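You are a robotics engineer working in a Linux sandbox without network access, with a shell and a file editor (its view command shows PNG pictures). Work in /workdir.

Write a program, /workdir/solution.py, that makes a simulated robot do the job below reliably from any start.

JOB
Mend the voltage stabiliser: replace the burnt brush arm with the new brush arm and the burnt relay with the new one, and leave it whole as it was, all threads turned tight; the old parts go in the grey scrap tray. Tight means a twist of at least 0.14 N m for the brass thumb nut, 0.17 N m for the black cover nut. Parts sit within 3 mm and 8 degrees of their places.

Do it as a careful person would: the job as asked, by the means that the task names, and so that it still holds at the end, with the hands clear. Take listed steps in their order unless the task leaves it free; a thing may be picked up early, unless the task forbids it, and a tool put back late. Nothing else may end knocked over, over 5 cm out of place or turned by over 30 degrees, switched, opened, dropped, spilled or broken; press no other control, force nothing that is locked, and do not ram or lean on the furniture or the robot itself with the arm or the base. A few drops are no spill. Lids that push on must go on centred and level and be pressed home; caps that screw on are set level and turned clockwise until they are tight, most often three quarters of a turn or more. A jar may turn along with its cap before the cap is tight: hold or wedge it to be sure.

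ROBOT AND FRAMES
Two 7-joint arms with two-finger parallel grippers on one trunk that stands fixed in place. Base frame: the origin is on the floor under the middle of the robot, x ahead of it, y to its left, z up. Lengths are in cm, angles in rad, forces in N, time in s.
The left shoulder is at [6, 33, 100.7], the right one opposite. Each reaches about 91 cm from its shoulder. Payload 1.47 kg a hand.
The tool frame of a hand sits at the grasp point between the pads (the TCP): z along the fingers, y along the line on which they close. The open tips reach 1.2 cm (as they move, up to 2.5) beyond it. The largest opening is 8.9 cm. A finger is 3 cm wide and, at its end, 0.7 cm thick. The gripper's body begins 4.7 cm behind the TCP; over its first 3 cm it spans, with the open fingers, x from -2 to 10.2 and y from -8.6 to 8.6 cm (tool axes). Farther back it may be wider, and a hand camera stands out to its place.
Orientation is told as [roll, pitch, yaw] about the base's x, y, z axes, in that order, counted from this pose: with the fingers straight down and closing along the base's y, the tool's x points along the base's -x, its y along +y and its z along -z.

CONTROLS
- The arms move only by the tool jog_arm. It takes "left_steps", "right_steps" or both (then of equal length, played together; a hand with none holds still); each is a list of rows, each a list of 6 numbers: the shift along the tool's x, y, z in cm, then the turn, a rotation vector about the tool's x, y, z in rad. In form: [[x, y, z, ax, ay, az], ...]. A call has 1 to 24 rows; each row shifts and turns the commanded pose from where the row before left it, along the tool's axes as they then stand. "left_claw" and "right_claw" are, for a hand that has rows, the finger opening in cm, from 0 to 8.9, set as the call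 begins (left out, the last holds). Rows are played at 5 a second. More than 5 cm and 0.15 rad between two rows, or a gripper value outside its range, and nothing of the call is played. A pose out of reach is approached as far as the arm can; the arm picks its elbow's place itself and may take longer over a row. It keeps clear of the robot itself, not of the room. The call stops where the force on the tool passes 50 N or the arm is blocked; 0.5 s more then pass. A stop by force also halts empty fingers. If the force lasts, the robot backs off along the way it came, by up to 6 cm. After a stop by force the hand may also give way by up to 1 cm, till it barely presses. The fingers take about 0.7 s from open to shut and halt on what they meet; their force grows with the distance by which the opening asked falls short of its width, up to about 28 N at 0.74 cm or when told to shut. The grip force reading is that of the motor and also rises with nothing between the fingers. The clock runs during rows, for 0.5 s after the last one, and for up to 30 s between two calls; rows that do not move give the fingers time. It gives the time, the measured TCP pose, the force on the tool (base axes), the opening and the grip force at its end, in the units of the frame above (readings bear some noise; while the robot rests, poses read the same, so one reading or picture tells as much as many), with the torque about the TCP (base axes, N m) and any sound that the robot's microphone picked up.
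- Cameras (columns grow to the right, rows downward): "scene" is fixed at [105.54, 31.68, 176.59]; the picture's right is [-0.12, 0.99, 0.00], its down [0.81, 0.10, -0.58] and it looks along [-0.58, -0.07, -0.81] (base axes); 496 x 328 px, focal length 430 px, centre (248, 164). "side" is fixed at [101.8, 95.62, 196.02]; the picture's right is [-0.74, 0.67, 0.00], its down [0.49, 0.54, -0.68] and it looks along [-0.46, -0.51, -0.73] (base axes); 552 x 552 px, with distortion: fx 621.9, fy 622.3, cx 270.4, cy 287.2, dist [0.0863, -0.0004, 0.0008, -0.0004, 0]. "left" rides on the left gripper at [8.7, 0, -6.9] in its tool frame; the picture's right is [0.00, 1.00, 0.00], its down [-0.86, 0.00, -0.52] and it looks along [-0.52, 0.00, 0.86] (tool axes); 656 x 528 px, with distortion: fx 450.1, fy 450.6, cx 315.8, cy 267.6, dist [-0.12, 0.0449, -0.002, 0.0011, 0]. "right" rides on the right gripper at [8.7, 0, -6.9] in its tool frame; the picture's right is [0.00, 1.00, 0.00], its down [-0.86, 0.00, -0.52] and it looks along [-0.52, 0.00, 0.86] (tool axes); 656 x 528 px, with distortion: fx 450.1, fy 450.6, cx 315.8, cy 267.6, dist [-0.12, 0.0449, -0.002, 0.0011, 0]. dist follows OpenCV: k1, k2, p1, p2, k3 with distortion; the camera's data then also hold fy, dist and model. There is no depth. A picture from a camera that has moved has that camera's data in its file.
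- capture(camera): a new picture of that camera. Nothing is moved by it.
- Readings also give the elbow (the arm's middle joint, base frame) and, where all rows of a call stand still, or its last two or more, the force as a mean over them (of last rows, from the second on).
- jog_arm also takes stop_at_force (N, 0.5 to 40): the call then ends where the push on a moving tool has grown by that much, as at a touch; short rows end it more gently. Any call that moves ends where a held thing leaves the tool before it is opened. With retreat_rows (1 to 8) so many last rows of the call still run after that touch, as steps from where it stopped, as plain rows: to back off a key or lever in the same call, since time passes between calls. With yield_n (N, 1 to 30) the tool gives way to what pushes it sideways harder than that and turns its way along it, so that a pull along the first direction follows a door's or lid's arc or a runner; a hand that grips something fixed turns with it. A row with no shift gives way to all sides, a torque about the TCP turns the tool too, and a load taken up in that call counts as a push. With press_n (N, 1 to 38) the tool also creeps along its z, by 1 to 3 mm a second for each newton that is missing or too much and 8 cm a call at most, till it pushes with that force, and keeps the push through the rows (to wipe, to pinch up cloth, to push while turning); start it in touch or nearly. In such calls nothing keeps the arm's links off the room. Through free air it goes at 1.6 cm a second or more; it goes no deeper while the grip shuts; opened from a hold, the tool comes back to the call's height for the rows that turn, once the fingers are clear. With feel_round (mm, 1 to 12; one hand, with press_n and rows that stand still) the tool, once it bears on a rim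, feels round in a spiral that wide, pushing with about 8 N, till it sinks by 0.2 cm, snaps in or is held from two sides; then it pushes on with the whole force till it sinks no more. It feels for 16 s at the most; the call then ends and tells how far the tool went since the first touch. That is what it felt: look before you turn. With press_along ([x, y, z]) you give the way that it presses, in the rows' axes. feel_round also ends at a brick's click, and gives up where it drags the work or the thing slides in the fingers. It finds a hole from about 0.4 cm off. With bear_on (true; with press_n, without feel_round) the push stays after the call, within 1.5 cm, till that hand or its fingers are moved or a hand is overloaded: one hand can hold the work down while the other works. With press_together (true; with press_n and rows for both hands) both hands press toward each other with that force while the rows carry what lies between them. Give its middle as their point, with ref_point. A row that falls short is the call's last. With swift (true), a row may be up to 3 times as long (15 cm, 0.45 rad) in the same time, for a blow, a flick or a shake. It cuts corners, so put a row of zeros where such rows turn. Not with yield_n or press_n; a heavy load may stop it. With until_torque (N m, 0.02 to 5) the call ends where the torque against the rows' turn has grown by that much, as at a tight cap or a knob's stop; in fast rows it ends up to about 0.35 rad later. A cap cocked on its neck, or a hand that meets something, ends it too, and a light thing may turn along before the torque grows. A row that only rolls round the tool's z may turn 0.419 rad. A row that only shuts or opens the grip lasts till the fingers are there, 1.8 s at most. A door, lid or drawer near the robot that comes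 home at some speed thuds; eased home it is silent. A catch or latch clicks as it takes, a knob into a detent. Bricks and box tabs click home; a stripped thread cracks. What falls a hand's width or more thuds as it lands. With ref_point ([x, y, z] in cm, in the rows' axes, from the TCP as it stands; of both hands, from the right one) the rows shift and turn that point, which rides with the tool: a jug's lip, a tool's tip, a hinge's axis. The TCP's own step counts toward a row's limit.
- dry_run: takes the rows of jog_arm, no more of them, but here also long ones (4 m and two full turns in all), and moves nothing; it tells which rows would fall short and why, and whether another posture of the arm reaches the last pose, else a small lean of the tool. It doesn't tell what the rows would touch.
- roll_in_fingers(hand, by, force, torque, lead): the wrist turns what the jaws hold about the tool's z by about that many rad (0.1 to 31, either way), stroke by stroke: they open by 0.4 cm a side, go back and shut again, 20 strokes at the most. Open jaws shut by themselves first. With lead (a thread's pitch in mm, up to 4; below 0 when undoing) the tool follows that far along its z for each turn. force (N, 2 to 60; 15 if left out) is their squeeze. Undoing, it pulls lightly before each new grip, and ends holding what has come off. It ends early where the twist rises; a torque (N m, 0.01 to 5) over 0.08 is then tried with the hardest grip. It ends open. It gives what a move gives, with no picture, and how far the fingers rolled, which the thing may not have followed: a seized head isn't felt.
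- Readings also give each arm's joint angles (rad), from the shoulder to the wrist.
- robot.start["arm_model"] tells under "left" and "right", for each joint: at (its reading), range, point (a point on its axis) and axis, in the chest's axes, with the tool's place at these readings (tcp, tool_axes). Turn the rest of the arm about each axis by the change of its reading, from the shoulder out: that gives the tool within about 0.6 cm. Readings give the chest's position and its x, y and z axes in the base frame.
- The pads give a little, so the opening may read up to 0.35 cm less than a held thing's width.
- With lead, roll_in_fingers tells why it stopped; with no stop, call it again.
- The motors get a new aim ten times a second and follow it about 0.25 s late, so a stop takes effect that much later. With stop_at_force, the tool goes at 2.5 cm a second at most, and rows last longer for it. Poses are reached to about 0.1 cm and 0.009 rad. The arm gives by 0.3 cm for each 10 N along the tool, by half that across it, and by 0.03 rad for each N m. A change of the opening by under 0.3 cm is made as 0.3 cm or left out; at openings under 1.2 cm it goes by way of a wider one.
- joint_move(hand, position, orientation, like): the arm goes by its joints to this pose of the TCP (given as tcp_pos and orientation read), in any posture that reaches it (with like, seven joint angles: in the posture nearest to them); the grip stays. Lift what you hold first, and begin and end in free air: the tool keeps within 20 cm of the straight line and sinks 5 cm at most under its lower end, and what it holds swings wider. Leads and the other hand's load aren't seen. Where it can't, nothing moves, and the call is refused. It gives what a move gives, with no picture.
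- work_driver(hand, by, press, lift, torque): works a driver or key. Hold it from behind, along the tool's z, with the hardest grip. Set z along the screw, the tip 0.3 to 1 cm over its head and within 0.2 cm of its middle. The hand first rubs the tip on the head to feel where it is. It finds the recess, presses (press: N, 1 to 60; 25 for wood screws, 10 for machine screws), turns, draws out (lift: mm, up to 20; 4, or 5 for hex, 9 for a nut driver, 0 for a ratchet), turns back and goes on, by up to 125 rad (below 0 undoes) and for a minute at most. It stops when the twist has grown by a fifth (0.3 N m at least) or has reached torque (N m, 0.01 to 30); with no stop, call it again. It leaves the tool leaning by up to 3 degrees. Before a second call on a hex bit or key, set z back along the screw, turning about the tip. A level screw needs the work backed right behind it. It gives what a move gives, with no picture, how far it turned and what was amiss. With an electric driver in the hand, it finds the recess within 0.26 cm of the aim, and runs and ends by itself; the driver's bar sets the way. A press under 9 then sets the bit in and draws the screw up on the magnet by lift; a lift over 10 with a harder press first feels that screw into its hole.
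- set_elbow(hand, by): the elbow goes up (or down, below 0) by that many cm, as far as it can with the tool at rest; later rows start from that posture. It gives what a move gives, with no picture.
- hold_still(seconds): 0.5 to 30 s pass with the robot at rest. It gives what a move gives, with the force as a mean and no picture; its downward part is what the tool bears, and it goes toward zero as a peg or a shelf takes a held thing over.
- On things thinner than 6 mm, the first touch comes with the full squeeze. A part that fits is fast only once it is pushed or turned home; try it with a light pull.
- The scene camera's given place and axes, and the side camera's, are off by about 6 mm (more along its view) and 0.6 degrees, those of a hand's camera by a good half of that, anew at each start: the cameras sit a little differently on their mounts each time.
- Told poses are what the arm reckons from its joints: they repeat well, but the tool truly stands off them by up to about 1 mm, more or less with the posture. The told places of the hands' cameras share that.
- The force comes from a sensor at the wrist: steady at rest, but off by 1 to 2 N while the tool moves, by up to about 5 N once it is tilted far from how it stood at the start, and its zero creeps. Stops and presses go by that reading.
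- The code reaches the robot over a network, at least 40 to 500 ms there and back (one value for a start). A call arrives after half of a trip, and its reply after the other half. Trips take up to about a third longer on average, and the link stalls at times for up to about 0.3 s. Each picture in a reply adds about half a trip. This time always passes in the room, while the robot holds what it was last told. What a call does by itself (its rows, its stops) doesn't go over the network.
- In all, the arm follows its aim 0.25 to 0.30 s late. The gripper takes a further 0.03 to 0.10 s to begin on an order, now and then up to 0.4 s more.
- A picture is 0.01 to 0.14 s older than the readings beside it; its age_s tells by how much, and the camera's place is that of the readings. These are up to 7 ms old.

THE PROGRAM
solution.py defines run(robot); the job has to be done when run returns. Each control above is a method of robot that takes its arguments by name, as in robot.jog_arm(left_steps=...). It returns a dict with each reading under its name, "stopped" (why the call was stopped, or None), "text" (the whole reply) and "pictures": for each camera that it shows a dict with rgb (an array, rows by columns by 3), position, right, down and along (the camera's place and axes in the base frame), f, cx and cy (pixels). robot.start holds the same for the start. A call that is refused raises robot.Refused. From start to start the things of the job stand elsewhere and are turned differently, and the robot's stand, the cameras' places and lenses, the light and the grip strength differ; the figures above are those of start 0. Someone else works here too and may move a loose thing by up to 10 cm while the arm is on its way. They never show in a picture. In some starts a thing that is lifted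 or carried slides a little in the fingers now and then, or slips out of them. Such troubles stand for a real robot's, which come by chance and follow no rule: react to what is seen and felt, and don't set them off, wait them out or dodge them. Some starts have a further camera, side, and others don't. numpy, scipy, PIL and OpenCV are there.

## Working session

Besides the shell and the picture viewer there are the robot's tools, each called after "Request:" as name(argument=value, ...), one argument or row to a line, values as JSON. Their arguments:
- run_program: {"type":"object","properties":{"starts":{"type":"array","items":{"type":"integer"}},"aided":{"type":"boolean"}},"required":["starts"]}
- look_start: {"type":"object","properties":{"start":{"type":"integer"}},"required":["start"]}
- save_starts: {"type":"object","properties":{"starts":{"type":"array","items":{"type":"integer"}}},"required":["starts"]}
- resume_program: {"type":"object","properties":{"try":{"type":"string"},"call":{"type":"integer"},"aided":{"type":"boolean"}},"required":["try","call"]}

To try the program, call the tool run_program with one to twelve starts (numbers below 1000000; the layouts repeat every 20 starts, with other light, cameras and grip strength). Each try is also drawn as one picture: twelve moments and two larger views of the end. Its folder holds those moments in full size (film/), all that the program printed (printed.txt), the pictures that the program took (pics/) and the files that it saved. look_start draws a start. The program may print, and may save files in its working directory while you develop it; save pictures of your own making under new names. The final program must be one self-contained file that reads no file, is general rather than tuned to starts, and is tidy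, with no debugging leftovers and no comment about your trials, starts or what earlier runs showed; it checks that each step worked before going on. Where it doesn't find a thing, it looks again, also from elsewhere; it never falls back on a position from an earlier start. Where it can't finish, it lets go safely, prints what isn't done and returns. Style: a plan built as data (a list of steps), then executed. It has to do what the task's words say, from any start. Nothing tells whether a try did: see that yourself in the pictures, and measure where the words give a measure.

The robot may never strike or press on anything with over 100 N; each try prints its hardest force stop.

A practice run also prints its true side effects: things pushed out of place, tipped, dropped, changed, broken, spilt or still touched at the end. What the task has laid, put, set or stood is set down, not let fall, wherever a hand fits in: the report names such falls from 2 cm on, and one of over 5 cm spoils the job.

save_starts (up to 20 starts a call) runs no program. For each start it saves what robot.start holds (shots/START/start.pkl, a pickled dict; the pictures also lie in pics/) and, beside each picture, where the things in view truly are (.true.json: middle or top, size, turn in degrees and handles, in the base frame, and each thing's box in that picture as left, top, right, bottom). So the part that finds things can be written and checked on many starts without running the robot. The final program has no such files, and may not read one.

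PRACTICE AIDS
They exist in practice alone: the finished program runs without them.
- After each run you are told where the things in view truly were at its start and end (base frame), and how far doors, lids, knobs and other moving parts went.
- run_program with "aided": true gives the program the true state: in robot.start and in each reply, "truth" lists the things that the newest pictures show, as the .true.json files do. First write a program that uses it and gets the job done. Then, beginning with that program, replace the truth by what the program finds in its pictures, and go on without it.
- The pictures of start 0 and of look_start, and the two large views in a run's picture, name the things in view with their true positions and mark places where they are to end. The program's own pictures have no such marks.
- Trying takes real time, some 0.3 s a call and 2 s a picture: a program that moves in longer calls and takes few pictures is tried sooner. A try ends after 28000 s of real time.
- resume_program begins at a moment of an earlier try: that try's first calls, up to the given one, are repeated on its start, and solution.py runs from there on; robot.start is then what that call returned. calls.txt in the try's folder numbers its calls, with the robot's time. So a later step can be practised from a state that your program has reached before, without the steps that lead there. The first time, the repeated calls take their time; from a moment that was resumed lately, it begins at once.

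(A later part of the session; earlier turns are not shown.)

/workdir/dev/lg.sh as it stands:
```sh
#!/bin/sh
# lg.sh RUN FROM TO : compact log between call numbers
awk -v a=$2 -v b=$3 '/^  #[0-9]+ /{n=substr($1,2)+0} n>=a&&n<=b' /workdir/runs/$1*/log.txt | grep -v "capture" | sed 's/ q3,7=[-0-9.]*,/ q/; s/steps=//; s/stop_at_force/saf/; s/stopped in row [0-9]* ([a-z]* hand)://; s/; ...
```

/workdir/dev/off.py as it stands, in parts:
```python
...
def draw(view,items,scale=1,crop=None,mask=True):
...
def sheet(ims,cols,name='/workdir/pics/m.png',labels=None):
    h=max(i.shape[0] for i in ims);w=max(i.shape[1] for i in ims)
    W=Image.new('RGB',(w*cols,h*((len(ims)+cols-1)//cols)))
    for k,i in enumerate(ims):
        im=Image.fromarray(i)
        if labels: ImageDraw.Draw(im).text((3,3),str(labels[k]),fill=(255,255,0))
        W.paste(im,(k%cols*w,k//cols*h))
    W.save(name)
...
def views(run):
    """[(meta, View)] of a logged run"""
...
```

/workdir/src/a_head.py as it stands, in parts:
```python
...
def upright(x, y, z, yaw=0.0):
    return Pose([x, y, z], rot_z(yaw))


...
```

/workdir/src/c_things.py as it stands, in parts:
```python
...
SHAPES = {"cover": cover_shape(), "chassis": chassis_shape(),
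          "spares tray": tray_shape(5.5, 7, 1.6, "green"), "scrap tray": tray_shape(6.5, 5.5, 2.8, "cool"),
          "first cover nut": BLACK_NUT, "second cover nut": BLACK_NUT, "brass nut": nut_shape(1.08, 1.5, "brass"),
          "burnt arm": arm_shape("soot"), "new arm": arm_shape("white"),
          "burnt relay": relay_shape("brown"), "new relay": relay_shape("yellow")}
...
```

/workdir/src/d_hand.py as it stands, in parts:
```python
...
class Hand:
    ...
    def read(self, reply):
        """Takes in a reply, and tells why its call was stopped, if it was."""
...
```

```bash
cd /workdir && sh dev/lg.sh 030_start109 526 537 200 | grep -v "^ TRUE"; echo ----; sh dev/lg.sh 030_start102 166 192 180; echo ----; sh dev/lg.sh 030_start115 248 262 180
```

```text
 match first cover nut n5 (52.00,6.98,75.90 y-148.5 t0.0) -> (51.91,7.09,75.90 y-148.5 t0.0) mid[51.91, 7.09, 76.7] g0.84
 #527 t925.2 descend>travel 15:[0.02,-0.12,5.39,0,0,1.9] claw=3.44 > p[51.88,7.13,82.21] F[0.6,-0.3,-0.1] Tz-0.01 w3.44 q0.162 
 #528 t926.2 descend>feel 2:[0,0.1,0.96,0,0,-0.01] saf=7 > p[51.8,7.02,81.23] F[0.2,-0.5,-0.2] Tz-0.01 w3.44 q0.197 
 match first cover nut n5 (51.91,7.09,75.90 y-148.5 t0.0) -> (51.86,7.09,75.90 y-148.5 t0.0) mid[51.86, 7.09, 76.7] g0.74
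 #530 t927.3 reach>move 2:[0.02,-0.02,0] > p[51.81,7.04,81.25] F[0.4,-0.5,-0.2] Tz-0.01 w3.44 q0.197 
 #531 t929.3 reach>feel 7:[0.02,0.01,2.57] saf=6 > p[51.86,7.06,78.63] F[-0.3,-0.2,0.1] Tz-0.01 w3.44 q0.223 
 #532 t930.1 reach>settle 1:[-0.01,0.05,-0.05,0,-0.01,-0.0] > p[51.8,6.97,78.74] F[0.1,0.0,0.0] Tz-0.01 w3.44 q0.225 
 #533 t930.9 reach>settle 1:[-0.01,-0.04,0.05] > p[51.81,7.0,78.64] F[0.3,-0.2,-0.1] Tz-0.01 w3.44 q0.227 
 #534 t931.9 shut_on>claw 1:[0] claw=0.0 > p[51.86,7.05,78.64] F[0.06,-0.13,0.04] Tz-0.01 w2.36 q0.215 
 match first cover nut n4 (51.88,7.11,75.89 y-148.4 t0.5) -> (51.24,7.57,75.30 y-148.4 t3.5) mid[51.28, 7.54, 76.1] g0.48
 #536 t933.5 lift_out>feel 4:[0,0.01,-1.2] saf=9 > p[51.86,7.0,79.82] F[0.0,-0.2,-0.4] Tz-0.01 w2.36 q0.202 
Traceback (most recent call last):
 File "solution.py", line 2037, in run
 trouble = attempt(job, *step)
 File "solution.py", line 1925, in attempt
 getattr(job, step)(*names)
 ~~~~~~~~~~~~~~~~~~^^^^^^^^
 File "solution.py", line 1775, in screw_on
 goal = self.present(name)
 File "solution.py", line 1714, in present
 seated = self.seat(name).inverse() @ planned @ self.grasp
 ~~~~~~~~~~~~~~~~~~~~~~~~~~^~~~~~~~~
 File "solution.py", line 61, in __matmul__
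 return np.asarray(other, float) @ self.R.T + self.p
 ~~~~~~~~~~~~~~~~~~~~~~~~~^~~~~~~~~~
ValueError: matmul: Input operand 0 does not have enough dimensions (has 0, gufunc core with signature (n?,k),(k,m?)->(n?,m?) requires 1)

 #537 t934.5 hold_still seconds=0.5 > p[51.86,7.0,79.81] F[-0.05,-0.31,-0.24] Tz-0.01 w2.36 q0.202 
----
 #166 t357.3 unscrew>tare 3:[0] > p[59.8,11.54,88.44] F[-0.03,0.65,-0.12] Tz0.01 w3.44 q-2.33 
 #167 t358.6 shut_on>claw 1:[0] claw=0.0 > p[59.8,11.57,88.44] F[-0.39,0.97,0.03] Tz0.03 w2.31 q-2.328 
 #168 t362.7 unscrew>roll 16:[0,0,-0.28,0,0,-4.93] > p[59.8,11.54,88.7] F[-1.83,-1.2,-0.34] Tz0.02 w2.31 q2.316 
 #169 t364.3 fetch>unscrew 4:[0,0,-0.3] > p[59.79,11.54,88.98] F[-0.82,-0.39,-0.27] Tz0.02 w2.31 q2.32 
 TRUE black cover nut 59.7 11.6 86.8 82.0 0
 match first cover nut n4 (59.84,11.59,86.10 y86.8 t0.2) -> (60.09,11.06,85.40 y86.8 t2.4) mid[60.08, 11.09, 86.2] g0.46
 #171 t366.5 lift_out>feel 4:[0,-0.01,-1.6] saf=9 > p[59.82,11.55,90.65] F[-0.4,0.9,0.0] Tz0.01 w2.31 q2.323 
 #172 t370.0 descend>travel 12:[8.99,-8.27,6.98,0,0,1.43] > p[52.85,22.91,83.72] F[-0.3,0.9,-0.2] Tz0.01 w0.0 q0.78 STOP the held thing left the tool
TROUBLE the part slipped from the fingers @ descend>travel>arrive>follow>jog>read
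 #173 t371.5 recover 3:[0] > p[52.85,22.91,83.72] F[-0.3,0.96,-0.24] Tz0.01 w0.0 q0.78 
 #174 t372.8 recover>claw 1:[0] claw=3.44 > p[52.85,22.91,83.72] F[-0.28,0.98,-0.23] Tz0.02 w3.4 q0.78 
 #175 t375.0 recover>feel 7:[0,-0.01,-3.0] saf=15 > p[52.8,22.87,86.78] F[-0.1,0.1,-0.3] Tz0.01 w3.4 q0.789 
 #176 t377.1 look_at>travel 6:[0.07,-0.04,-12.22,0,0,0.3] claw=7.0 > p[52.9,22.94,98.96] F[-0.4,0.0,-0.1] Tz0.02 w6.99 q0.499 
 TRUE black cover nut 51.1 22.2 77.1 -55.0 90
 TRUE black cover nut 60.0 22.8 76.8 71.0 0
 #178 t381.7 look_at>travel 16:[-0.06,0.04,-0.05,0,0,2.0] claw=7.0 > p[52.8,22.94,98.93] F[0.0,0.5,0.1] Tz0.01 w6.99 q-1.497 
 #180 t387.9 look_at>travel 24:[0.01,-0.02,-0.08,0,0,-3.31] claw=7.0 > p[52.77,22.95,98.94] F[-0.4,0.6,0.0] Tz0.0 w6.99 q1.808 
 #181 t389.9 look_at>travel 6:[0.01,0,-0.02,0,0,-0.69] claw=7.0 > p[52.74,22.98,98.89] F[-0.7,0.4,-0.2] Tz0.01 w6.99 q2.501 
 match cover n5 (51.87,10.15,75.95 y160.5 t0.0) -> (51.89,10.16,75.95 y160.9 t0.0) mid[51.89, 10.16, 86.85] g0.93
 match first cover nut n12 (60.10,22.98,76.40 y0.0 t0.0) -> (60.07,22.90,75.90 y0.0 t1.5) mid[60.09, 22.89, 76.7] g0.87
 match first cover nut n5 (60.07,22.90,75.90 y0.0 t1.5) -> (60.16,22.84,75.88 y0.0 t2.7) mid[60.14, 22.86, 76.68] g0.87
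 #183 t393.2 look_at>travel 6:[-4.97,5.33,10.26,0,0,-0.03] claw=7.0 > p[60.1,22.75,88.65] F[0.2,0.6,-0.6] Tz0.01 w6.99 q2.466 
 #185 t397.8 look_at>travel 16:[0.04,-0.01,-0.06,0,0,2.0] claw=7.0 > p[60.07,22.78,88.72] F[-0.7,0.6,0.1] Tz0.02 w6.99 q0.541 
 #187 t402.4 look_at>travel 16:[-0.04,0,0.01,0,0,2.0] claw=7.0 > p[60.12,22.76,88.71] F[0.1,0.3,0.0] Tz0.02 w6.99 q-1.382 
 match first cover nut n5 (60.16,22.84,75.88 y0.0 t2.7) -> (60.05,22.90,75.92 y0.0 t2.1) mid[60.08, 22.9, 76.72] g0.81
TROUBLE there is no way to grip the second cover nut @ _run_code><module>>run>attempt>take_off>fetch
 #189 t405.2 recover 3:[0] > p[60.11,22.75,88.69] F[-0.08,0.27,0.14] Tz0.01 w6.99 q-1.381 
 #190 t407.4 recover>feel 7:[-0.01,0.01,-3.0] saf=15 > p[60.06,22.77,91.74] F[-0.3,0.3,-0.3] Tz0.01 w6.99 q-1.396 
 #191 t408.9 look_at>travel 3:[-0.16,0.03,3.93,0,0,-0.11] claw=7.0 > p[60.06,22.9,87.73] F[-0.4,0.7,-0.1] Tz0.02 w6.99 q-1.283 
 match first cover nut n5 (60.08,22.90,75.92 y91.1 t0.0) -> (60.08,22.90,75.92 y91.1 t0.0) mid[60.08, 22.9, 76.72] g0.74
TROUBLE there is no way to grip the second cover nut @ _run_code><module>>run>attempt>take_off>fetch
----
 #248 t513.2 wind_back>roll 14:[0,0,0,0,0,5.19] > p[46.77,22.58,86.03] F[-0.2,-0.2,-0.1] Tz0.01 w3.27 q-2.594 
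 #249 t514.4 wind_back>move 2:[0.04,0.04,0.2] > p[46.69,22.68,85.85] F[-0.4,0.1,-0.1] Tz0.01 w3.27 q-2.604 
 #250 t515.8 unscrew>tare 3:[0] > p[46.69,22.66,85.86] F[-0.11,-0.15,-0.24] Tz0.01 w3.27 q-2.604 
 #251 t517.0 shut_on>claw 1:[0] claw=0.0 > p[46.7,22.63,85.87] F[0.23,-0.72,-0.26] Tz0.0 w2.17 q-2.604 
 #252 t521.1 unscrew>roll 17:[0,0,-0.28,0,0,-5.2] > p[46.67,22.65,86.16] F[-0.11,-0.2,-0.52] Tz0.01 w2.17 q2.606 
 #253 t522.7 fetch>unscrew 4:[0,0,-0.3] > p[46.73,22.69,86.49] F[0.2,0.46,-0.36] Tz0.0 w2.13 q2.604 
 TRUE brass thumb nut 46.8 22.6 83.8 131.0 0
 TRUE burnt brush arm 46.6 21.1 81.8 -95.0 1
 match brass nut n4 (46.73,22.53,83.65 y-156.4 t0.3) -> (46.19,23.07,84.34 y-156.1 t8.7) mid[46.27, 23.0, 85.08] g0.19
 #255 t524.4 lift_out>feel 4:[-0.01,0,-1.45] saf=9 > p[46.94,22.6,86.96] F[0.9,-0.8,6.2] Tz0.02 w2.09 q2.602 STOP 
TROUBLE the brass nut is caught @ run>attempt>take_off>fetch>unscrew>lift_out
 #256 t525.8 recover 3:[0] > p[46.92,22.6,86.96] F[0.68,-0.77,6.26] Tz0.01 w2.09 q2.602 
 #257 t528.0 recover>feel 7:[-0.03,0.01,-3.0] saf=15 > p[46.7,22.67,89.56] F[-0.3,-0.2,-0.5] Tz0.01 w2.09 q2.597 
 #258 t532.6 descend>travel 19:[5.89,9.31,8.59,0,0,2.51] > p[61.01,25.12,80.91] F[-0.3,-0.2,-0.6] Tz0.0 w2.09 q0.094 
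 #259 t534.0 set_down>tare 3:[0] > p[61.0,25.12,80.91] F[-0.23,-0.2,-0.54] Tz-0.01 w2.09 q0.096 
 #260 t536.0 set_down>feel 6:[0,-0.03,1.63] saf=4 > p[61.04,25.09,79.35] F[0.1,0.0,0.5] Tz-0.01 w2.09 q0.103 
 #261 t537.3 set_down>feel 15:[-0.04,-0.05,1.77] saf=3.0 > p[61.03,25.09,79.35] F[0.2,-0.2,0.0] Tz-0.01 w2.09 q0.101 STOP 
 #262 t538.5 let_go>claw 1:[0] claw=3.26 > p[61.03,25.08,79.34] F[-0.12,-0.09,-0.14] Tz0.0 w3.19 q0.103 
STEP 9 ('scrap', 'burnt arm') call 262 t538.5 level 75.94
```

```bash
cd /workdir && grep -n "STEP 3\|STEP 4\|STEP 17" runs/030_start104/log.txt | cut -c1-80; sh dev/lg.sh 030_start104 722 742 180; echo; sh dev/lg.sh 030_start105 1 22 170
```

```text
95:STEP 3 ('make_room',) call 40 t91.9 level 75.99 mount [-0.052, -0.0935, -0.06
120:STEP 4 ('take_off', 'first cover nut') call 56 t118.7 level 75.99 mount [-0.
939:STEP 17 ('put_back',) call 722 t1306.0 level 75.99 mount [-0.052, -0.0935, -
 #722 t1306.0 touch>feel 16:[-0.01,-0.02,0.91] saf=3 > p[68.15,3.01,89.06] F[0.2,0.4,0.5] Tz-0.01 w0.0 q-0.941 STOP 
 PROUD second cover nut -0.03
STEP 17 ('put_back',) call 722 t1306.0 level 75.99
 #723 t1307.8 travel>move 3:[0,0.01,-2.81] > p[68.15,3.02,91.9] F[0.3,0.3,0.1] Tz0.0 w0.0 q-0.96 
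 #724 t1309.5 look_at>travel 5:[-7.3,3.41,-3.08,0,0,-0.21] claw=7.0 > p[63.86,9.87,94.94] F[0.4,0.1,0.1] Tz-0.02 w7.01 q-0.796 
 TRUE black cover nut 68.1 3.0 85.8 22.0 0
 match cover n5 (63.90,9.94,75.99 y92.4 t0.0) -> (63.92,9.92,75.99 y92.3 t0.0) mid[63.92, 9.92, 86.89] g0.95
 #726 t1311.1 descend>travel 3:[0.09,-0.11,2.39,-0.01,0,0.21] claw=3.4 > p[63.99,9.77,92.55] F[0.3,0.0,-0.1] Tz0.0 w3.39 q-0.99 
 #727 t1312.3 descend>feel 3:[-0.04,-0.01,1.01,0,-0.01,0.01] saf=7 > p[64.02,9.84,91.53] F[0.4,0.1,0.2] Tz-0.01 w3.39 q-0.991 
 match cover n5 (63.92,9.92,75.99 y92.3 t0.0) -> (63.92,9.91,75.99 y92.3 t0.0) mid[63.92, 9.91, 86.89] g0.79
 #729 t1313.6 reach>move 2:[0.04,0.06,0] > p[64.01,9.83,91.55] F[0.3,-0.1,0.1] Tz0.0 w3.39 q-0.991 
 #730 t1315.8 reach>feel 8:[0.03,0.05,2.87] saf=6 > p[63.9,9.8,88.63] F[0.4,0.2,0.1] Tz0.0 w3.39 q-0.977 
 #731 t1316.7 reach>settle 1:[0,-0.06,-0.05,0,-0.01,0.01] > p[63.9,9.8,88.78] F[0.3,0.4,0.0] Tz-0.01 w3.39 q-0.981 
 #732 t1317.5 reach>settle 1:[0,-0.04,0.07] > p[63.9,9.76,88.66] F[0.2,0.3,0.0] Tz-0.01 w3.39 q-0.981 
 #733 t1318.4 reach>settle 1:[-0.02,-0.04,-0.01] > p[64.0,9.78,88.65] F[0.2,0.2,-0.2] Tz-0.01 w3.39 q-0.979 
 #734 t1319.6 shut_on>claw 1:[0] claw=0.0 > p[63.93,9.77,88.63] F[-1.07,0.61,0.18] Tz-0.07 w1.41 q-0.981 
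 #735 t1321.4 slide>feel 17:[2.52,-4.19,0] saf=25 > p[63.96,9.75,88.61] F[-11.7,3.9,2.7] Tz-0.09 w1.41 q-0.984 STOP 
 #736 t1323.5 slide>claw 1:[0] claw=3.4 > p[63.95,9.75,88.61] F[0.16,0.24,0.13] Tz0.0 w3.46 q-0.984 
 #737 t1324.9 travel>move 4:[-0.01,0.07,-3.91] > p[64.23,9.58,92.56] F[0.3,0.1,0.0] Tz-0.02 w3.46 q-0.993 
 #738 t1326.1 look_at>travel 3:[-0.22,0.23,-2.42,0,0,-0.17] claw=7.0 > p[63.99,9.82,95.03] F[0.3,0.1,0.2] Tz-0.01 w7.04 q-0.845 
 match cover n5 (63.94,9.89,75.99 y92.3 t0.0) -> (63.91,9.92,75.99 y92.3 t0.0) mid[63.91, 9.92, 86.89] g0.92
TROUBLE the stabiliser did not slide to its place @ _run_code><module>>run>attempt>put_back>slide
 #740 t1327.6 recover 3:[0] > p[63.99,9.83,95.01] F[0.26,0.08,0.1] Tz-0.01 w7.04 q-0.845 
 #741 t1329.7 recover>feel 7:[0,0.01,-3.0] saf=15 > p[64.02,9.87,98.03] F[0.5,0.1,-0.1] Tz-0.01 w7.04 q-0.853 
 #742 t1330.9 look_at>travel 3:[0.03,0.07,3.04,0,0,-0.13] claw=7.0 > p[63.98,9.78,94.93] F[0.5,0.1,-0.4] Tz-0.01 w7.04 q-0.723 

 #1 t1.5 survey>swing joint_move -> r p[44.02,-20.08,106.0] F[0.3,-0.1,-0.3] Tz0.01 w8.88 q-2.512 
 TRUE voltage stabiliser 62.5 21.3 81.1 -94.0 0
 TRUE new brush arm 62.2 -10.0 77.6 -107.0 0
 TRUE red steel cover 62.5 21.3 82.4 -94.0 0
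 TRUE new relay 68.0 -11.6 78.9 -106.0 0
 TRUE black cover nut 66.1 14.1 85.8 -94.0 0
 TRUE black cover nut 59.0 28.6 85.8 -94.0 0
 TRUE green spares tray 65.1 -10.7 76.8 -106.0 0
 TRUE grey scrap tray 65.3 -30.9 77.4 -81.0 0
 #3 t7.4 survey>move 24:[-14.74,-2.41,0,0,0,3.28] -> r p[32.98,-41.99,106.02] F[0.0,-0.1,-0.1] Tz0.0 w8.88 q0.042 
 #4 t10.6 survey>move 12:[6.26,8.08,0.01,0,0,1.5] -> r p[28.01,-52.01,106.0] F[-0.1,0.2,0.0] Tz0.01 w8.88 q1.114 
 #5 t16.9 survey>swing joint_move > p[44.02,58.03,106.01] F[0.1,-0.2,0.0] Tz0.0 w8.88 q2.272 
 #7 t22.8 survey>move 24:[-10.03,4.82,-0.08,0,0,3.3] > p[46.5,39.79,106.08] F[-0.2,0.0,-0.3] Tz0.01 w8.88 q-0.595 
 #8 t26.4 survey>move 14:[8.59,1.32,-0.02,0,0,1.79] > p[47.9,29.92,106.04] F[0.0,-0.2,0.3] Tz0.0 w8.88 q-2.145 
 #10 t29.5 survey>move 10:[14.87,-18.53,0.06,0,0,0.5] > p[48.02,5.91,106.06] F[-0.3,-0.1,-0.2] Tz0.0 w8.88 q-2.166 
 match cover n6 (62.00,20.89,76.00 y90.0 t0.0) -> (62.30,21.25,76.99 y86.1 t0.0) mid[62.3, 21.25, 87.89] g0.97
 match cover n5 (62.30,21.25,76.99 y86.1 t0.0) -> (62.30,21.25,76.99 y86.1 t0.0) mid[62.3, 21.25, 87.89] g0.97
 match cover n6 (62.00,20.89,76.00 y80.0 t0.0) -> (61.61,21.76,76.51 y86.1 t0.0) mid[61.61, 21.76, 87.41] g0.89
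 match cover n5 (61.61,21.76,76.51 y86.1 t0.0) -> (61.61,21.76,76.52 y86.2 t0.0) mid[61.61, 21.76, 87.42] g0.87
 match cover n6 (62.00,22.44,76.00 y90.0 t0.0) -> (61.77,21.43,76.24 y86.3 t0.0) mid[61.77, 21.43, 87.14] g0.96
 match cover n5 (61.77,21.43,76.24 y86.3 t0.0) -> (61.77,21.43,76.24 y86.3 t0.0) mid[61.77, 21.43, 87.14] g0.96
 match cover n6 (48.78,31.00,76.00 y10.0 t0.0) -> (53.03,19.43,75.82 y33.8 t0.0) mid[53.03, 19.43, 86.72] g0.06
 match cover n5 (53.03,19.43,75.82 y33.8 t0.0) -> (53.21,19.16,75.63 y33.8 t0.0) mid[53.21, 19.16, 86.53] g0.09
 match cover n6 (88.44,-43.67,76.00 y70.0 t0.0) -> (91.60,-30.47,75.99 y73.0 t0.0) mid[91.6, -30.47, 86.89] g0.01
 match cover n5 (91.60,-30.47,75.99 y73.0 t0.0) -> (92.23,-30.70,76.03 y71.1 t0.0) mid[92.23, -30.7, 86.93] g0.06
 match spares tray n6 (64.44,-11.72,76.00 y80.0 t0.0) -> (64.61,-11.98,75.72 y70.5 t0.0) mid[64.61, -11.98, 75.9] g0.80
 match spares tray n5 (64.61,-11.98,75.72 y70.5 t0.0) -> (64.74,-12.61,75.09 y73.5 t0.0) mid[64.74, -12.61, 75.26] g0.91
 match spares tray n6 (64.44,-9.83,76.00 y70.0 t0.0) -> (64.50,-10.15,76.13 y73.8 t0.0) mid[64.5, -10.15, 76.3] g0.83
 match spares tray n5 (64.50,-10.15,76.13 y73.8 t0.0) -> (64.50,-10.15,76.13 y73.8 t0.0) mid[64.5, -10.15, 76.3] g0.83
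 match spares tray n6 (48.39,10.00,76.00 y50.0 t0.0) -> None mid g0.00
 match spares tray n0 -> None mid g0.00
 match spares tray n6 (45.56,19.44,76.00 y60.0 t0.0) -> None mid g0.00
 match spares tray n0 -> None mid g0.00
 match spares tray n6 (66.33,-10.78,76.00 y70.0 t0.0) -> (65.03,-10.43,75.74 y73.1 t0.0) mid[65.03, -10.43, 75.92] g0.81
 match spares tray n5 (65.03,-10.43,75.74 y73.1 t0.0) -> (65.03,-10.43,75.74 y73.1 t0.0) mid[65.03, -10.43, 75.92] g0.81
 match scrap tray n6 (64.44,-29.67,76.00 y0.0 t0.0) -> (64.79,-31.25,74.79 y8.9 t0.0) mid[64.79, -31.25, 74.97] g0.60
 match scrap tray n5 (64.79,-31.25,74.79 y8.9 t0.0) -> (64.56,-32.57,73.85 y8.5 t0.0) mid[64.56, -32.57, 74.03] g0.65
 match scrap tray n6 (39.89,2.44,76.00 y90.0 t0.0) -> (39.75,2.06,74.00 y90.2 t0.0) mid[39.75, 2.06, 74.17] g0.68
 match scrap tray n5 (39.75,2.06,74.00 y90.2 t0.0) -> (39.82,1.96,73.51 y90.2 t0.0) mid[39.82, 1.96, 73.68] g0.70
 match scrap tray n6 (79.56,62.89,76.00 y80.0 t0.0) -> (78.85,62.26,77.14 y76.2 t0.0) mid[78.85, 62.26, 77.32] g0.21
 match scrap tray n5 (78.85,62.26,77.14 y76.2 t0.0) -> (79.88,62.77,76.75 y73.6 t0.0) mid[79.88, 62.77, 76.92] g0.23
 match scrap tray n6 (39.89,62.89,76.00 y90.0 t0.0) -> (39.15,59.31,75.54 y90.2 t0.0) mid[39.15, 59.31, 75.71] g0.20
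 match scrap tray n5 (39.15,59.31,75.54 y90.2 t0.0) -> (39.21,60.26,75.31 y90.2 t0.0) mid[39.21, 60.26, 75.48] g0.22
 match scrap tray n6 (65.39,-29.67,76.00 y100.0 t0.0) -> (65.05,-30.71,75.60 y98.1 t0.0) mid[65.05, -30.71, 75.77] g0.75
 match scrap tray n5 (65.05,-30.71,75.60 y98.1 t0.0) -> (65.05,-30.71,75.60 y98.1 t0.0) mid[65.05, -30.71, 75.77] g0.75
STEP 1 ('calibrate',) call 12 t29.5 level 76.00
 cpu 12.2
 #13 t47.2 look_at>travel 20:[-11.18,-11.06,11.04,0,0,-2.53] claw=7.0 > p[62.32,21.29,95.14] F[0.0,0.2,0.1] Tz0.0 w6.99 q-0.047 
 match cover n5 (62.30,21.25,76.00 y86.1 t0.0) -> (62.67,21.21,76.00 y86.4 t0.0) mid[62.67, 21.21, 86.9] g0.32
 match cover n6 (63.08,21.25,76.00 y86.1 t0.0) -> (62.93,20.82,76.00 y86.4 t0.0) mid[62.93, 20.82, 86.9] g0.47
 match cover n5 (62.93,20.82,76.00 y86.4 t0.0) -> (62.93,20.82,76.00 y86.4 t0.0) mid[62.93, 20.82, 86.9] g0.47
 #15 t49.4 look_at>travel 4:[-0.02,0.03,-6.83] claw=7.0 > p[62.19,21.24,101.91] F[0.1,-0.1,0.1] Tz0.0 w6.99 q-0.04 
 match cover n5 (62.30,21.25,76.00 y86.1 t0.0) -> (62.73,21.16,76.00 y86.4 t0.0) mid[62.73, 21.16, 86.9] g0.38
 match cover n6 (63.08,19.69,76.00 y86.1 t0.0) -> (62.91,20.89,76.00 y86.4 t0.0) mid[62.91, 20.89, 86.9] g0.46
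 match cover n5 (62.91,20.89,76.00 y86.4 t0.0) -> (62.91,20.89,76.00 y86.4 t0.0) mid[62.91, 20.89, 86.9] g0.46
 #17 t54.1 look_at>travel 16:[0.07,-0.06,-0.06,0,0,2.1] claw=7.0 > p[62.3,21.12,101.96] F[0.1,-0.4,-0.5] Tz0.0 w6.99 q-2.094 
 match cover n5 (62.30,21.25,76.00 y86.1 t0.0) -> (62.00,21.39,76.00 y86.3 t0.0) mid[62.0, 21.39, 86.9] g0.45
 match cover n6 (62.30,20.47,76.00 y86.1 t0.0) -> (61.84,21.40,76.00 y86.4 t0.0) mid[61.84, 21.4, 86.9] g0.49
 match cover n5 (61.84,21.40,76.00 y86.4 t0.0) -> (61.84,21.40,76.00 y86.4 t0.0) mid[61.84, 21.4, 86.9] g0.49
 #19 t60.3 look_at>travel 24:[-0.06,0,-0.03,0,0,-3.36] claw=7.0 > p[62.3,21.09,101.9] F[0.4,0.0,0.2] Tz0.0 w6.99 q1.176 
 #20 t62.5 look_at>travel 7:[0.01,-0.02,-0.01,0,0,-0.84] claw=7.0 > p[62.3,21.2,101.97] F[-0.1,-0.3,0.1] Tz0.0 w6.99 q1.984 
 match cover n5 (62.30,21.25,76.00 y86.1 t0.0) -> (62.69,21.32,76.00 y86.4 t0.0) mid[62.69, 21.32, 86.9] g0.18
 match cover n6 (63.08,22.80,76.00 y86.1 t0.0) -> (62.80,22.10,76.00 y87.4 t0.0) mid[62.8, 22.1, 86.9] g0.37
 match cover n5 (62.80,22.10,76.00 y87.4 t0.0) -> (62.80,22.09,76.00 y87.5 t0.0) mid[62.8, 22.09, 86.9] g0.40
TROUBLE the cover is not to be seen @ _run_code><module>>run>attempt>calibrate>find
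 #22 t64.5 recover 3:[0] > p[62.3,21.19,101.97] F[-0.13,-0.33,0.1] Tz0.0 w6.99 q1.983 
```

```bash
cd /workdir && for r in 115 106 108 109; do grep -B7 -A3 "lift_out>feel" runs/030_start$r/log.txt | grep "TRUE brass" -B4 -A4 | grep -v "capture\|match\|burnt" | head -7 | sed 's/ q3,7=.*//; s/steps=//' | cut -c1-150; echo; done; grep "#255 \|#735 " runs/030_start115/log.txt runs/030_start104/log.txt | cut -c1-420; sh dev/lg.sh 030_start104 50 56 200; grep "^  #2[0-9][0-9] .*unscrew>roll" runs/030_start115/log.txt | cut -c1-130
```

```text
  #251 t517.0 shut_on>claw  1:[0,0,0,0,0,0.0] claw=0.0 -> l p[46.7,22.63,85.87] F[0.23,-0.72,-0.26] Tz0.0 w2.17
  #252 t521.1 unscrew>roll  17:[0,0,-0.28,0,0,-5.2] -> l p[46.67,22.65,86.16] F[-0.11,-0.2,-0.52] Tz0.01 w2.17
  #253 t522.7 fetch>unscrew  4:[0,0,-0.3,0,0,0.0] -> l p[46.73,22.69,86.49] F[0.2,0.46,-0.36] Tz0.0 w2.13
       TRUE brass thumb nut 46.8 22.6 83.8 131.0 0
  #255 t524.4 lift_out>feel  4:[-0.01,0,-1.45,0,0,0.0] stop_at_force=9 -> l p[46.94,22.6,86.96] F[0.9,-0.8,6.2] Tz0.02 w2.09
TROUBLE the brass nut is caught @ run>attempt>take_off>fetch>unscrew>lift_out
  #256 t525.8 recover  3:[0,0,0,0,0,0.0] -> l p[46.92,22.6,86.96] F[0.68,-0.77,6.26] Tz0.01 w2.09

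  #257 t498.8 shut_on>claw  1:[0,0,0,0,0,0.0] claw=0.0 -> l p[50.38,14.21,85.86] F[-0.08,-0.47,0.21] Tz-0.01 w2.17
  #258 t502.9 unscrew>roll  17:[0,0,-0.28,0,0,-5.11] -> l p[50.35,14.25,86.17] F[-0.33,-0.02,-0.18] Tz0.0 w2.17
  #259 t504.5 fetch>unscrew  4:[0,0,-0.3,0,0,0.0] -> l p[50.34,14.24,86.47] F[-0.45,0.02,-0.26] Tz0.0 w2.17
       TRUE brass thumb nut 50.3 14.3 84.4 115.0 1
  #261 t506.3 lift_out>feel  4:[0,-0.01,-1.45,0,0,0.0] stop_at_force=9 -> l p[50.36,14.23,87.92] F[0.1,0.0,-0.2] Tz0.0 w2.17
  #262 t510.9 descend>travel  19:[7.08,10.72,6.48,0,0,2.41] -> l p[66.93,13.99,81.39] F[-0.3,0.1,0.4] Tz0.0 w2.17
--

--
  #257 t500.3 unscrew>roll  17:[0,0,-0.28,0,0,-5.16] -> l p[42.99,6.01,86.13] F[0.18,-0.13,-0.62] Tz0.01 w2.11
  #258 t501.8 fetch>unscrew  4:[0,0,-0.3,0,0,0.0] -> l p[42.98,5.99,86.45] F[0.08,-0.01,-0.75] Tz0.0 w2.11
       TRUE brass thumb nut 43.0 5.9 84.4 -145.0 0
  #260 t503.6 lift_out>feel  4:[0,0,-1.45,0,0,0.0] stop_at_force=9 -> l p[42.99,5.97,87.91] F[0.2,0.1,-0.6] Tz0.0 w2.11
--
  #331 t603.5 reach>settle  1:[-0.07,0,0.03,0,0,0.01] -> l p[57.87,7.93,78.74] F[0.1,0.0,-0.3] Tz-0.01 w3.29

--
  #261 t484.1 unscrew>roll  17:[0,0,-0.28,0,0,-5.15] -> l p[52.03,26.98,86.09] F[0.63,0.15,-0.53] Tz0.01 w2.16
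  #262 t485.5 fetch>unscrew  4:[0,0,-0.3,0,0,0.0] -> l p[52.02,27.01,86.39] F[0.0,0.1,-0.22] Tz0.01 w2.16
       TRUE brass thumb nut 52.1 27.0 84.4 114.0 0
  #264 t487.1 lift_out>feel  4:[0,0.01,-1.45,0,0,0.0] stop_at_force=9 -> l p[52.0,27.0,87.85] F[-0.2,0.2,-0.4] Tz0.0 w2.16
--
  #325 t576.6 reach>move  2:[-0.01,-0.01,0,0,-0.01,0.0] -> l p[61.86,6.92,81.41] F[0.1,-0.1,0.2] Tz0.0 w3.24

runs/030_start115/log.txt:  #255 t524.4 lift_out>feel  steps=4:[-0.01,0,-1.45,0,0,0.0] stop_at_force=9 -> l p[46.94,22.6,86.96] F[0.9,-0.8,6.2] Tz0.02 w2.09 q3,7=0.133,2.602 STOP stopped in row 3 (left hand): the force on the tool changed by as much as was asked; the commanded pose now lies on the row's line, as far along as the tool got
runs/030_start104/log.txt:  #255 t467.9 wind_back>roll  steps=13:[0,0,0,0,0,4.84] -> l p[64.17,12.37,85.93] F[-0.6,-0.3,-0.3] Tz0.0 w3.23 q3,7=0.185,-2.246  
runs/030_start104/log.txt:  #735 t1321.4 slide>feel  steps=17:[2.52,-4.19,0,0,0,0.0] stop_at_force=25 -> l p[63.96,9.75,88.61] F[-11.7,3.9,2.7] Tz-0.09 w1.41 q3,7=0.456,-0.984 STOP stopped in row 6 (left hand): the force on the tool changed by as much as was asked; the commanded pose now lies on the row's line, as far along as the tool got
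 #50 t108.8 shut_on>claw 1:[0] claw=0.0 > p[68.24,7.34,88.74] F[-0.21,-1.06,0.27] Tz0.05 w1.41 q-1.138 
 #51 t113.3 slide>feel 19:[-2.63,4.82,-0.02] saf=25 > p[63.82,9.73,88.77] F[13.2,-6.5,-0.3] Tz-0.03 w1.41 q-1.148 
 #52 t115.1 slide>claw 1:[0] claw=3.4 > p[63.85,9.74,88.74] F[0.01,-0.25,-0.14] Tz0.0 w3.46 q-1.15 
 #53 t116.6 travel>move 4:[0.03,-0.03,-3.76] > p[63.37,9.85,92.44] F[-0.3,-0.1,-0.4] Tz-0.01 w3.46 q-1.143 
 #54 t117.6 travel>move 2:[0.13,-0.48,-0.06,0.01,0.01,-0.0] > p[63.9,9.73,92.48] F[-0.2,0.2,-0.2] Tz0.0 w3.46 q-1.148 
 #55 t118.7 look_at>travel 2:[-0.08,0.02,-2.49,-0.01,-0.01,-0.0] claw=7.0 > p[63.79,9.89,95.03] F[-0.1,-0.3,-0.7] Tz0.0 w7.04 q-1.15 
 TRUE voltage stabiliser 63.8 9.8 81.1 -88.0 0
 TRUE red steel cover 63.8 9.8 82.4 -88.0 0
 TRUE black cover nut 68.1 3.0 85.8 -88.0 0
 TRUE black cover nut 59.6 16.7 85.8 -88.0 0
 match cover n5 (63.83,9.92,75.99 y92.4 t0.0) -> (63.87,9.90,75.99 y92.2 t0.0) mid[63.87, 9.9, 86.89] g0.96
STEP 4 ('take_off', 'first cover nut') call 56 t118.7 level 75.99
  #207 t422.9 unscrew>roll  steps=17:[0,0,-0.28,0,0,-5.19] -> l p[46.73,22.67,85.48] F[0.98,2.23,-3.74] Tz0.01 w2.13 q3,7=0.059,2.
  #213 t435.6 unscrew>roll  steps=17:[0,0,-0.28,0,0,-5.21] -> l p[46.75,22.65,85.57] F[2.74,0.77,-3.51] Tz-0.01 w2.17 q3,7=0.082,2
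  #219 t449.8 unscrew>roll  steps=17:[0,0,-0.28,0,0,-5.2] -> l p[46.74,22.65,85.69] F[2.56,1.36,-2.67] Tz0.0 w2.2 q3,7=0.099,2.606
  #226 t463.7 unscrew>roll  steps=17:[0,0,-0.28,0,0,-5.22] -> l p[46.72,22.68,85.72] F[2.77,-1.04,-4.06] Tz0.0 w2.17 q3,7=0.11,2.6
  #232 t477.8 unscrew>roll  steps=17:[0,0,-0.28,0,0,-5.19] -> l p[46.71,22.68,85.87] F[3.17,-1.02,-4.69] Tz0.0 w2.09 q3,7=0.122,2.
  #239 t493.1 unscrew>roll  steps=17:[0,0,-0.28,0,0,-5.19] -> l p[46.76,22.67,85.86] F[2.56,-1.31,-5.58] Tz0.0 w2.17 q3,7=0.131,2.
  #245 t507.5 unscrew>roll  steps=17:[0,0,-0.28,0,0,-5.19] -> l p[46.77,22.63,86.01] F[1.51,-1.02,-5.43] Tz0.03 w2.2 q3,7=0.136,2.
  #252 t521.1 unscrew>roll  steps=17:[0,0,-0.28,0,0,-5.2] -> l p[46.67,22.65,86.16] F[-0.11,-0.2,-0.52] Tz0.01 w2.17 q3,7=0.131,2.
```

```bash
cd /workdir && ls runs/030_start105/pics | head -8; ls runs/030_start104/pics | tail -3; sed -n 1,60p dev/off.py | cut -c1-220
```

```text
000_left.json
000_left.png
000_right.json
000_right.png
000_scene.json
000_scene.png
000_side.json
000_side.png
877_left.png
887_left.json
887_left.png
import pickle,time,glob,sys,json
for f in sorted(glob.glob('/workdir/src/?_*.py')): exec(compile(open(f).read(),f,'exec'))
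from PIL import Image,ImageDraw
np.set_printoptions(precision=3,suppress=True,linewidth=160)
def load(run): return pickle.load(open(f'/workdir/runs/{run}/shots.pkl','rb'))
import types
def gain_of(d,cam):
    j=json.load(open(f'{d}/pics/000_{cam}.json')); rgb=np.array(Image.open(f'{d}/pics/000_{cam}.png').convert('RGB'))
    v=View({**j,'rgb':rgb}); cam_in_tool=Pose([8.7,0,-6.9],np.array([[0,1,0],[-.857,0,-.516],[-.516,0,.857]]).T); tool=v.told@cam_in_tool.inverse()
    return finger_gain(v.hide_fingers(tool,8.89))
def mkview(s,mount=None,run='007_start0'):
    h=s['cam']; st=s['state']
    if h not in('left','right'): return room_view(s['pic'])
    v=View(s['pic'],mount,gain_of('/workdir/runs/'+run,h))
    return v.hide_fingers(Pose(st[h+'_tcp_pos'],Rotation.from_euler('xyz',st[h+'_orientation']).as_matrix()@DOWN),st[h+'_width'])
def tru(shots,name):
    for s in shots:
        for t in s['truth'] or []:
            if t['name']==name: return t
def draw(view,items,scale=1,crop=None,mask=True):
    im=np.clip(view.rgb,0,255).astype(np.uint8).copy()
    if mask: im[view.clear==0]=im[view.clear==0]//2+np.array([0,0,60],np.uint8)
    x0,y0=0,0
    if crop is not None:
        if np.isscalar(crop):
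            o,p=items[0]; c=view.project(p@o.points.mean(0)); x0,y0=int(np.clip(c[0]-crop/2,0,max(0,im.shape[1]-crop))),int(np.clip(c[1]-crop/2,0,max(0,im.shape[0]-crop))); crop=(x0,y0,x0+crop,y0+crop)
        x0,y0=crop[:2]; im=im[crop[1]:crop[3],crop[0]:crop[2]]
    im=cv2.resize(im,None,fx=scale,fy=scale,interpolation=cv2.INTER_CUBIC if scale>=1 else cv2.INTER_AREA)
    for o,p in items:
        if p is None: continue
        px=view.project(p@o.points)[o.shown(view,p)]
        for x,y in (px-[x0,y0]+0.5)*scale-0.5: cv2.circle(im,(int(round(x)),int(round(y))),1 if scale>1.5 else 0,(0,255,255),-1)
    return im
def sheet(ims,cols,name='/workdir/pics/m.png',labels=None):
    h=max(i.shape[0] for i in ims);w=max(i.shape[1] for i in ims)
    W=Image.new('RGB',(w*cols,h*((len(ims)+cols-1)//cols)))
    for k,i in enumerate(ims):
        im=Image.fromarray(i)
        if labels: ImageDraw.Draw(im).text((3,3),str(labels[k]),fill=(255,255,0))
        W.paste(im,(k%cols*w,k//cols*h))
    W.save(name)
def sp(p): return 'None' if p is None else f"({p.p[0]:.2f},{p.p[1]:.2f},{p.p[2]:.2f} y{np.degrees(p.yaw):.1f} t{np.degrees(p.tilt):.1f})"
def views(run):
    """[(meta, View)] of a logged run"""
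    d=glob.glob(f'/workdir/runs/{run}')[0]; M=pickle.load(open(d+'/views.pkl','rb')); out=[]
    J=[(f,json.load(open(f))) for f in sorted(glob.glob(d+'/pics/*.json'),key=lambda f:int(f.split('/')[-1].split('_')[0])) if 'true' not in f and '/000_' not in f]
    k=0; G={}
    for m in M:
        while not (J[k][0].endswith(m['cam']+'.json') and np.allclose(J[k][1]['position'],m['pic']['position'],atol=0.006)): k+=1
        rgb=np.array(Image.open(J[k][0][:-4]+'png').convert('RGB')); k+=1
        if m['lens']:
            v=View({**m['pic'],'rgb':rgb},m['mount'],(m['gain'] if 'gain' in m else gain_of(d,m['cam']))); v.hide_fingers(v.told@LENS.inverse(),m['opening'])
        else: v=room_view({**m['pic'],'rgb':rgb})
        m['at']={k_:Pose(*p) for k_,p in m['at'].items()}; m['grasp']=m['grasp'] and Pose(*m['grasp'])
        v.m=m; out.append(v)
    return out
def parts(view,marks,pose):
    px=view.project(pose@marks.points); c=view.sees(px)&marks.shown(view,pose); v=view.materials(marks.cue,px)
    return {k:(round(float(v[(marks.cue==k)&c].mean()),2) if ((marks.cue==k)&c).any() else None,int(((marks.cue==k)&c).sum())) for k in sorted(set(marks.cue))}
def chroma(c):
```

```bash
cd /workdir && cat > /tmp/v.py <<'EOF'
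exec(open('/workdir/dev/off.py').read())
V=views('030_start104'); W=views('030_start105')
a=[v for v in V if 724<=v.m['n']<=740]
ims=[draw(a[0],[],0.7,mask=False),draw(V[3],[],0.7,mask=False)]
ims+= [draw(W[3],[(SHAPES['scrap tray'].edges,upright(39.82,1.96,73.51,np.radians(90.2)))],0.7,mask=False), draw(W[0],[(SHAPES['scrap tray'].edges,upright(65.05,-30.71,75.6,np.radians(98.1)))],0.7,mask=False)]
sheet(ims,2)
EOF
python /tmp/v.py; grep "slide>feel" runs/030_start104/log.txt | cut -c1-260
```

```text
  #51 t113.3 slide>feel  steps=19:[-2.63,4.82,-0.02,0,0,0.0] stop_at_force=25 -> l p[63.82,9.73,88.77] F[13.2,-6.5,-0.3] Tz-0.03 w1.41 q3,7=0.007,-1.148  
  #735 t1321.4 slide>feel  steps=17:[2.52,-4.19,0,0,0,0.0] stop_at_force=25 -> l p[63.96,9.75,88.61] F[-11.7,3.9,2.7] Tz-0.09 w1.41 q3,7=0.456,-0.984 STOP stopped in row 6 (left hand): the force on the tool changed by as much as was asked; the commanded pose n
  #752 t1342.1 slide>feel  steps=17:[2.51,-4.2,-0.01,0,0,0.0] stop_at_force=25 -> l p[63.96,9.79,88.63] F[-10.4,4.0,1.9] Tz0.01 w1.41 q3,7=0.443,-0.986 STOP stopped in row 6 (left hand): the force on the tool changed by as much as was asked; the commanded pose
  #769 t1362.2 slide>feel  steps=17:[2.48,-4.18,0.01,0,0,0.0] stop_at_force=25 -> l p[63.99,9.75,88.65] F[-11.0,4.3,2.0] Tz0.02 w1.41 q3,7=0.433,-0.99 STOP stopped in row 6 (left hand): the force on the tool changed by as much as was asked; the commanded pose 
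  #786 t1382.4 slide>feel  steps=17:[2.52,-4.17,0.01,0,0,0.0] stop_at_force=25 -> l p[63.97,9.71,88.71] F[-6.1,2.4,1.2] Tz0.05 w1.41 q3,7=0.422,-0.988 STOP stopped in row 6 (left hand): the force on the tool changed by as much as was asked; the commanded pose 
  #804 t1403.6 slide>feel  steps=17:[2.48,-4.19,0,0,0,0.0] stop_at_force=25 -> l p[64.22,9.61,88.61] F[-6.5,0.3,-1.7] Tz0.01 w1.41 q3,7=0.414,-1.0 STOP stopped in row 6 (left hand): the force on the tool changed by as much as was asked; the commanded pose now 
  #822 t1424.4 slide>feel  steps=16:[2.38,-3.96,0,0,0,0.0] stop_at_force=25 -> l p[64.19,9.67,88.63] F[-10.0,3.8,0.9] Tz-0.07 w1.41 q3,7=0.405,-1.0 STOP stopped in row 6 (left hand): the force on the tool changed by as much as was asked; the commanded pose now
```

View /workdir/pics/m.png

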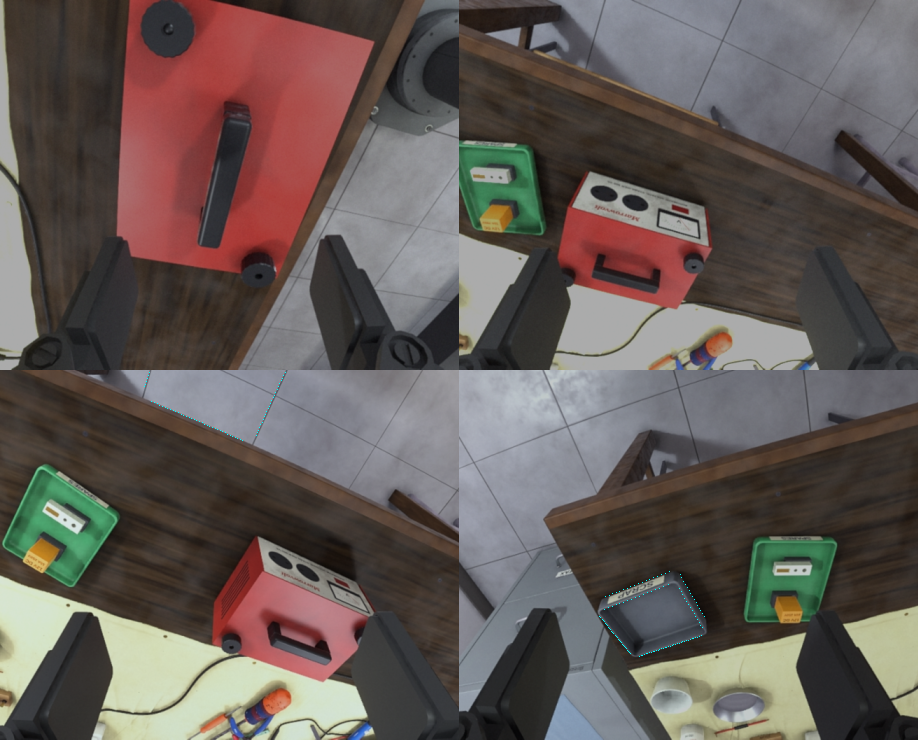

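```bash
cd /workdir && sh dev/lg.sh 030_start105 304 345 150 | grep -v "settle\|look_at>travel" | head -48; for r in 102 105; do grep -B4 "TROUBLE the part slipped" runs/030_start$r/log.txt | grep "^  #" | cut -c1-50; done
```

```text
 #304 t613.7 lift_out>feel 4:[0.01,0,-1.45] saf=9 > p[62.96,24.02,87.92] F[0.0,-0.2,-0.2] Tz-0.01 w2.08 q2.283 
 #305 t618.1 descend>travel 18:[4.75,-11.26,4.59,0,0,2.38] > p[50.87,33.96,83.38] F[0.0,-0.3,-0.7] Tz0.0 w2.08 q-0.089 
 #306 t619.9 descend>feel 5:[0.02,0.01,2.44] saf=7 > p[50.91,33.94,80.85] F[0.0,-0.2,-0.4] Tz0.0 w2.08 q-0.15 
 #307 t621.2 set_down>tare 3:[0] > p[50.93,33.94,80.89] F[-0.05,-0.22,-0.23] Tz0.0 w2.08 q-0.15 
 #308 t623.0 set_down>feel 6:[-0.04,-0.02,1.65] saf=4 > p[50.85,33.94,79.9] F[0.1,-0.4,0.4] Tz0.0 w0.0 q-0.169 STOP the held thing left the tool
TROUBLE the part slipped from the fingers @ park>set_down>feel>follow>jog>read
 #309 t624.4 recover 3:[0] > p[50.84,33.94,79.9] F[-0.11,-0.39,0.17] Tz0.0 w0.0 q-0.169 
 #310 t625.8 recover>claw 1:[0] claw=3.26 > p[50.83,33.95,79.89] F[-0.26,-0.55,0.31] Tz0.0 w3.28 q-0.169 
 #311 t627.9 recover>feel 7:[0,0,-3.0] saf=15 > p[50.83,33.95,82.94] F[0.1,-0.2,0.1] Tz0.0 w3.28 q-0.11 
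 TRUE brass thumb nut 50.9 33.8 76.7 -143.0 0
 match brass nut n10 (50.58,34.63,76.74 y30.0 t90.0) -> (50.82,33.88,75.61 y-0.1 t4.5) mid[50.85, 33.93, 76.36] g0.81
 match brass nut n5 (50.82,33.88,75.61 y-0.1 t4.5) -> (50.77,33.83,75.61 y-0.1 t6.9) mid[50.82, 33.91, 76.35] g0.80
 match brass nut n5 (50.77,33.83,75.61 y-0.1 t6.9) -> (50.97,33.98,75.80 y-0.2 t2.7) mid[50.94, 33.98, 76.55] g0.82
 #325 t659.1 descend>travel 18:[-0.02,-0.06,6.57,0,0,-2.35] claw=3.26 > p[50.83,33.87,81.78] F[0.0,-0.2,0.1] Tz0.0 w3.28 q0.164 
 #326 t660.1 descend>feel 1:[0.04,-0.03,0.49] saf=7 > p[50.85,33.87,81.27] F[0.3,-0.2,0.0] Tz0.0 w3.28 q0.155 
 match brass nut n5 (50.94,33.98,75.80 y-97.4 t0.0) -> (50.87,33.93,75.80 y-97.4 t0.0) mid[50.87, 33.93, 76.55] g0.74
 #328 t661.7 reach>move 2:[0.01,-0.04,0] > p[50.91,33.97,81.28] F[0.3,-0.4,0.3] Tz0.0 w3.28 q0.154 
 #329 t663.9 reach>feel 7:[-0.08,0.04,2.57] saf=6 > p[50.81,33.86,78.73] F[0.0,-0.1,-0.1] Tz0.0 w3.28 q0.136 
 #332 t667.0 shut_on>claw 1:[0] claw=0.0 > p[50.85,33.95,78.71] F[-0.09,-0.31,-0.04] Tz0.0 w2.2 q0.122 
 TRUE brass thumb nut 50.9 33.9 76.8 -143.0 0
 match brass nut n4 (50.86,33.97,75.81 y-97.4 t0.1) -> (50.15,33.78,75.24 y-97.4 t3.2) mid[50.19, 33.79, 75.99] g0.35
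 #334 t669.0 lift_out>feel 4:[0,0,-1.2] saf=9 > p[50.84,33.89,79.92] F[-0.2,0.0,-0.5] Tz0.0 w2.2 q0.14 
 #335 t670.4 descend>travel 3:[0.16,-0.05,-1.07,0,0,0.24] > p[51.05,33.95,81.06] F[0.4,-0.3,-0.5] Tz0.0 w2.2 q-0.082 
 #336 t671.8 set_down>tare 3:[0] > p[51.03,33.95,81.03] F[0.37,-0.2,-0.62] Tz-0.01 w2.2 q-0.082 
 #337 t673.7 set_down>feel 6:[-0.05,-0.03,1.74] saf=4 > p[50.95,33.92,79.25] F[0.2,-0.3,-0.3] Tz0.0 w2.2 q-0.099 
 #338 t675.9 set_down>feel 14:[0.04,-0.05,1.66] saf=3.0 > p[50.95,33.94,78.7] F[0.2,-0.2,0.0] Tz0.0 w2.2 q-0.106 STOP 
 #339 t677.0 let_go>claw 1:[0] claw=3.26 > p[50.95,33.96,78.69] F[0.19,-0.25,0.06] Tz0.0 w3.28 q-0.094 
STEP 9 ('scrap', 'burnt arm') call 339 t677.0 level 75.89
 #340 t678.6 travel>move 4:[0.01,-0.02,-3.22] > p[50.96,33.96,81.96] F[0.3,-0.1,-0.1] Tz0.0 w3.28 q-0.059 
 #341 t680.2 travel>move 4:[0.03,-0.03,-5.23] > p[50.98,33.98,87.15] F[0.0,-0.2,0.1] Tz0.0 w3.28 q-0.014 
 TRUE brass thumb nut 51.0 33.9 76.7 -157.0 0
 match chassis n5 (62.48,21.53,75.89 y-93.8 t0.0) -> (62.53,21.53,75.89 y-93.6 t0.0) mid[62.53, 21.53, 76.32] g0.69
 #344 t686.4 descend>travel 11:[-0.97,-1.5,6.26,0,0,1.34] claw=2.7 > p[63.05,23.34,88.55] F[0.3,-0.1,0.1] Tz0.0 w2.68 q-1.473 
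 #345 t687.5 descend>feel 2:[0.05,0.04,0.97] saf=7 > p[62.97,23.28,87.6] F[0.0,-0.1,-0.1] Tz0.0 w2.68 q-1.471 
  #171 t366.5 lift_out>feel  steps=4:[0,-0.01,-1.6
  #172 t370.0 descend>travel  steps=12:[8.99,-8.27
  #305 t618.1 descend>travel  steps=18:[4.75,-11.2
  #306 t619.9 descend>feel  steps=5:[0.02,0.01,2.4
  #307 t621.2 set_down>tare  steps=3:[0,0,0,0,0,0.
  #308 t623.0 set_down>feel  steps=6:[-0.04,-0.02,
```

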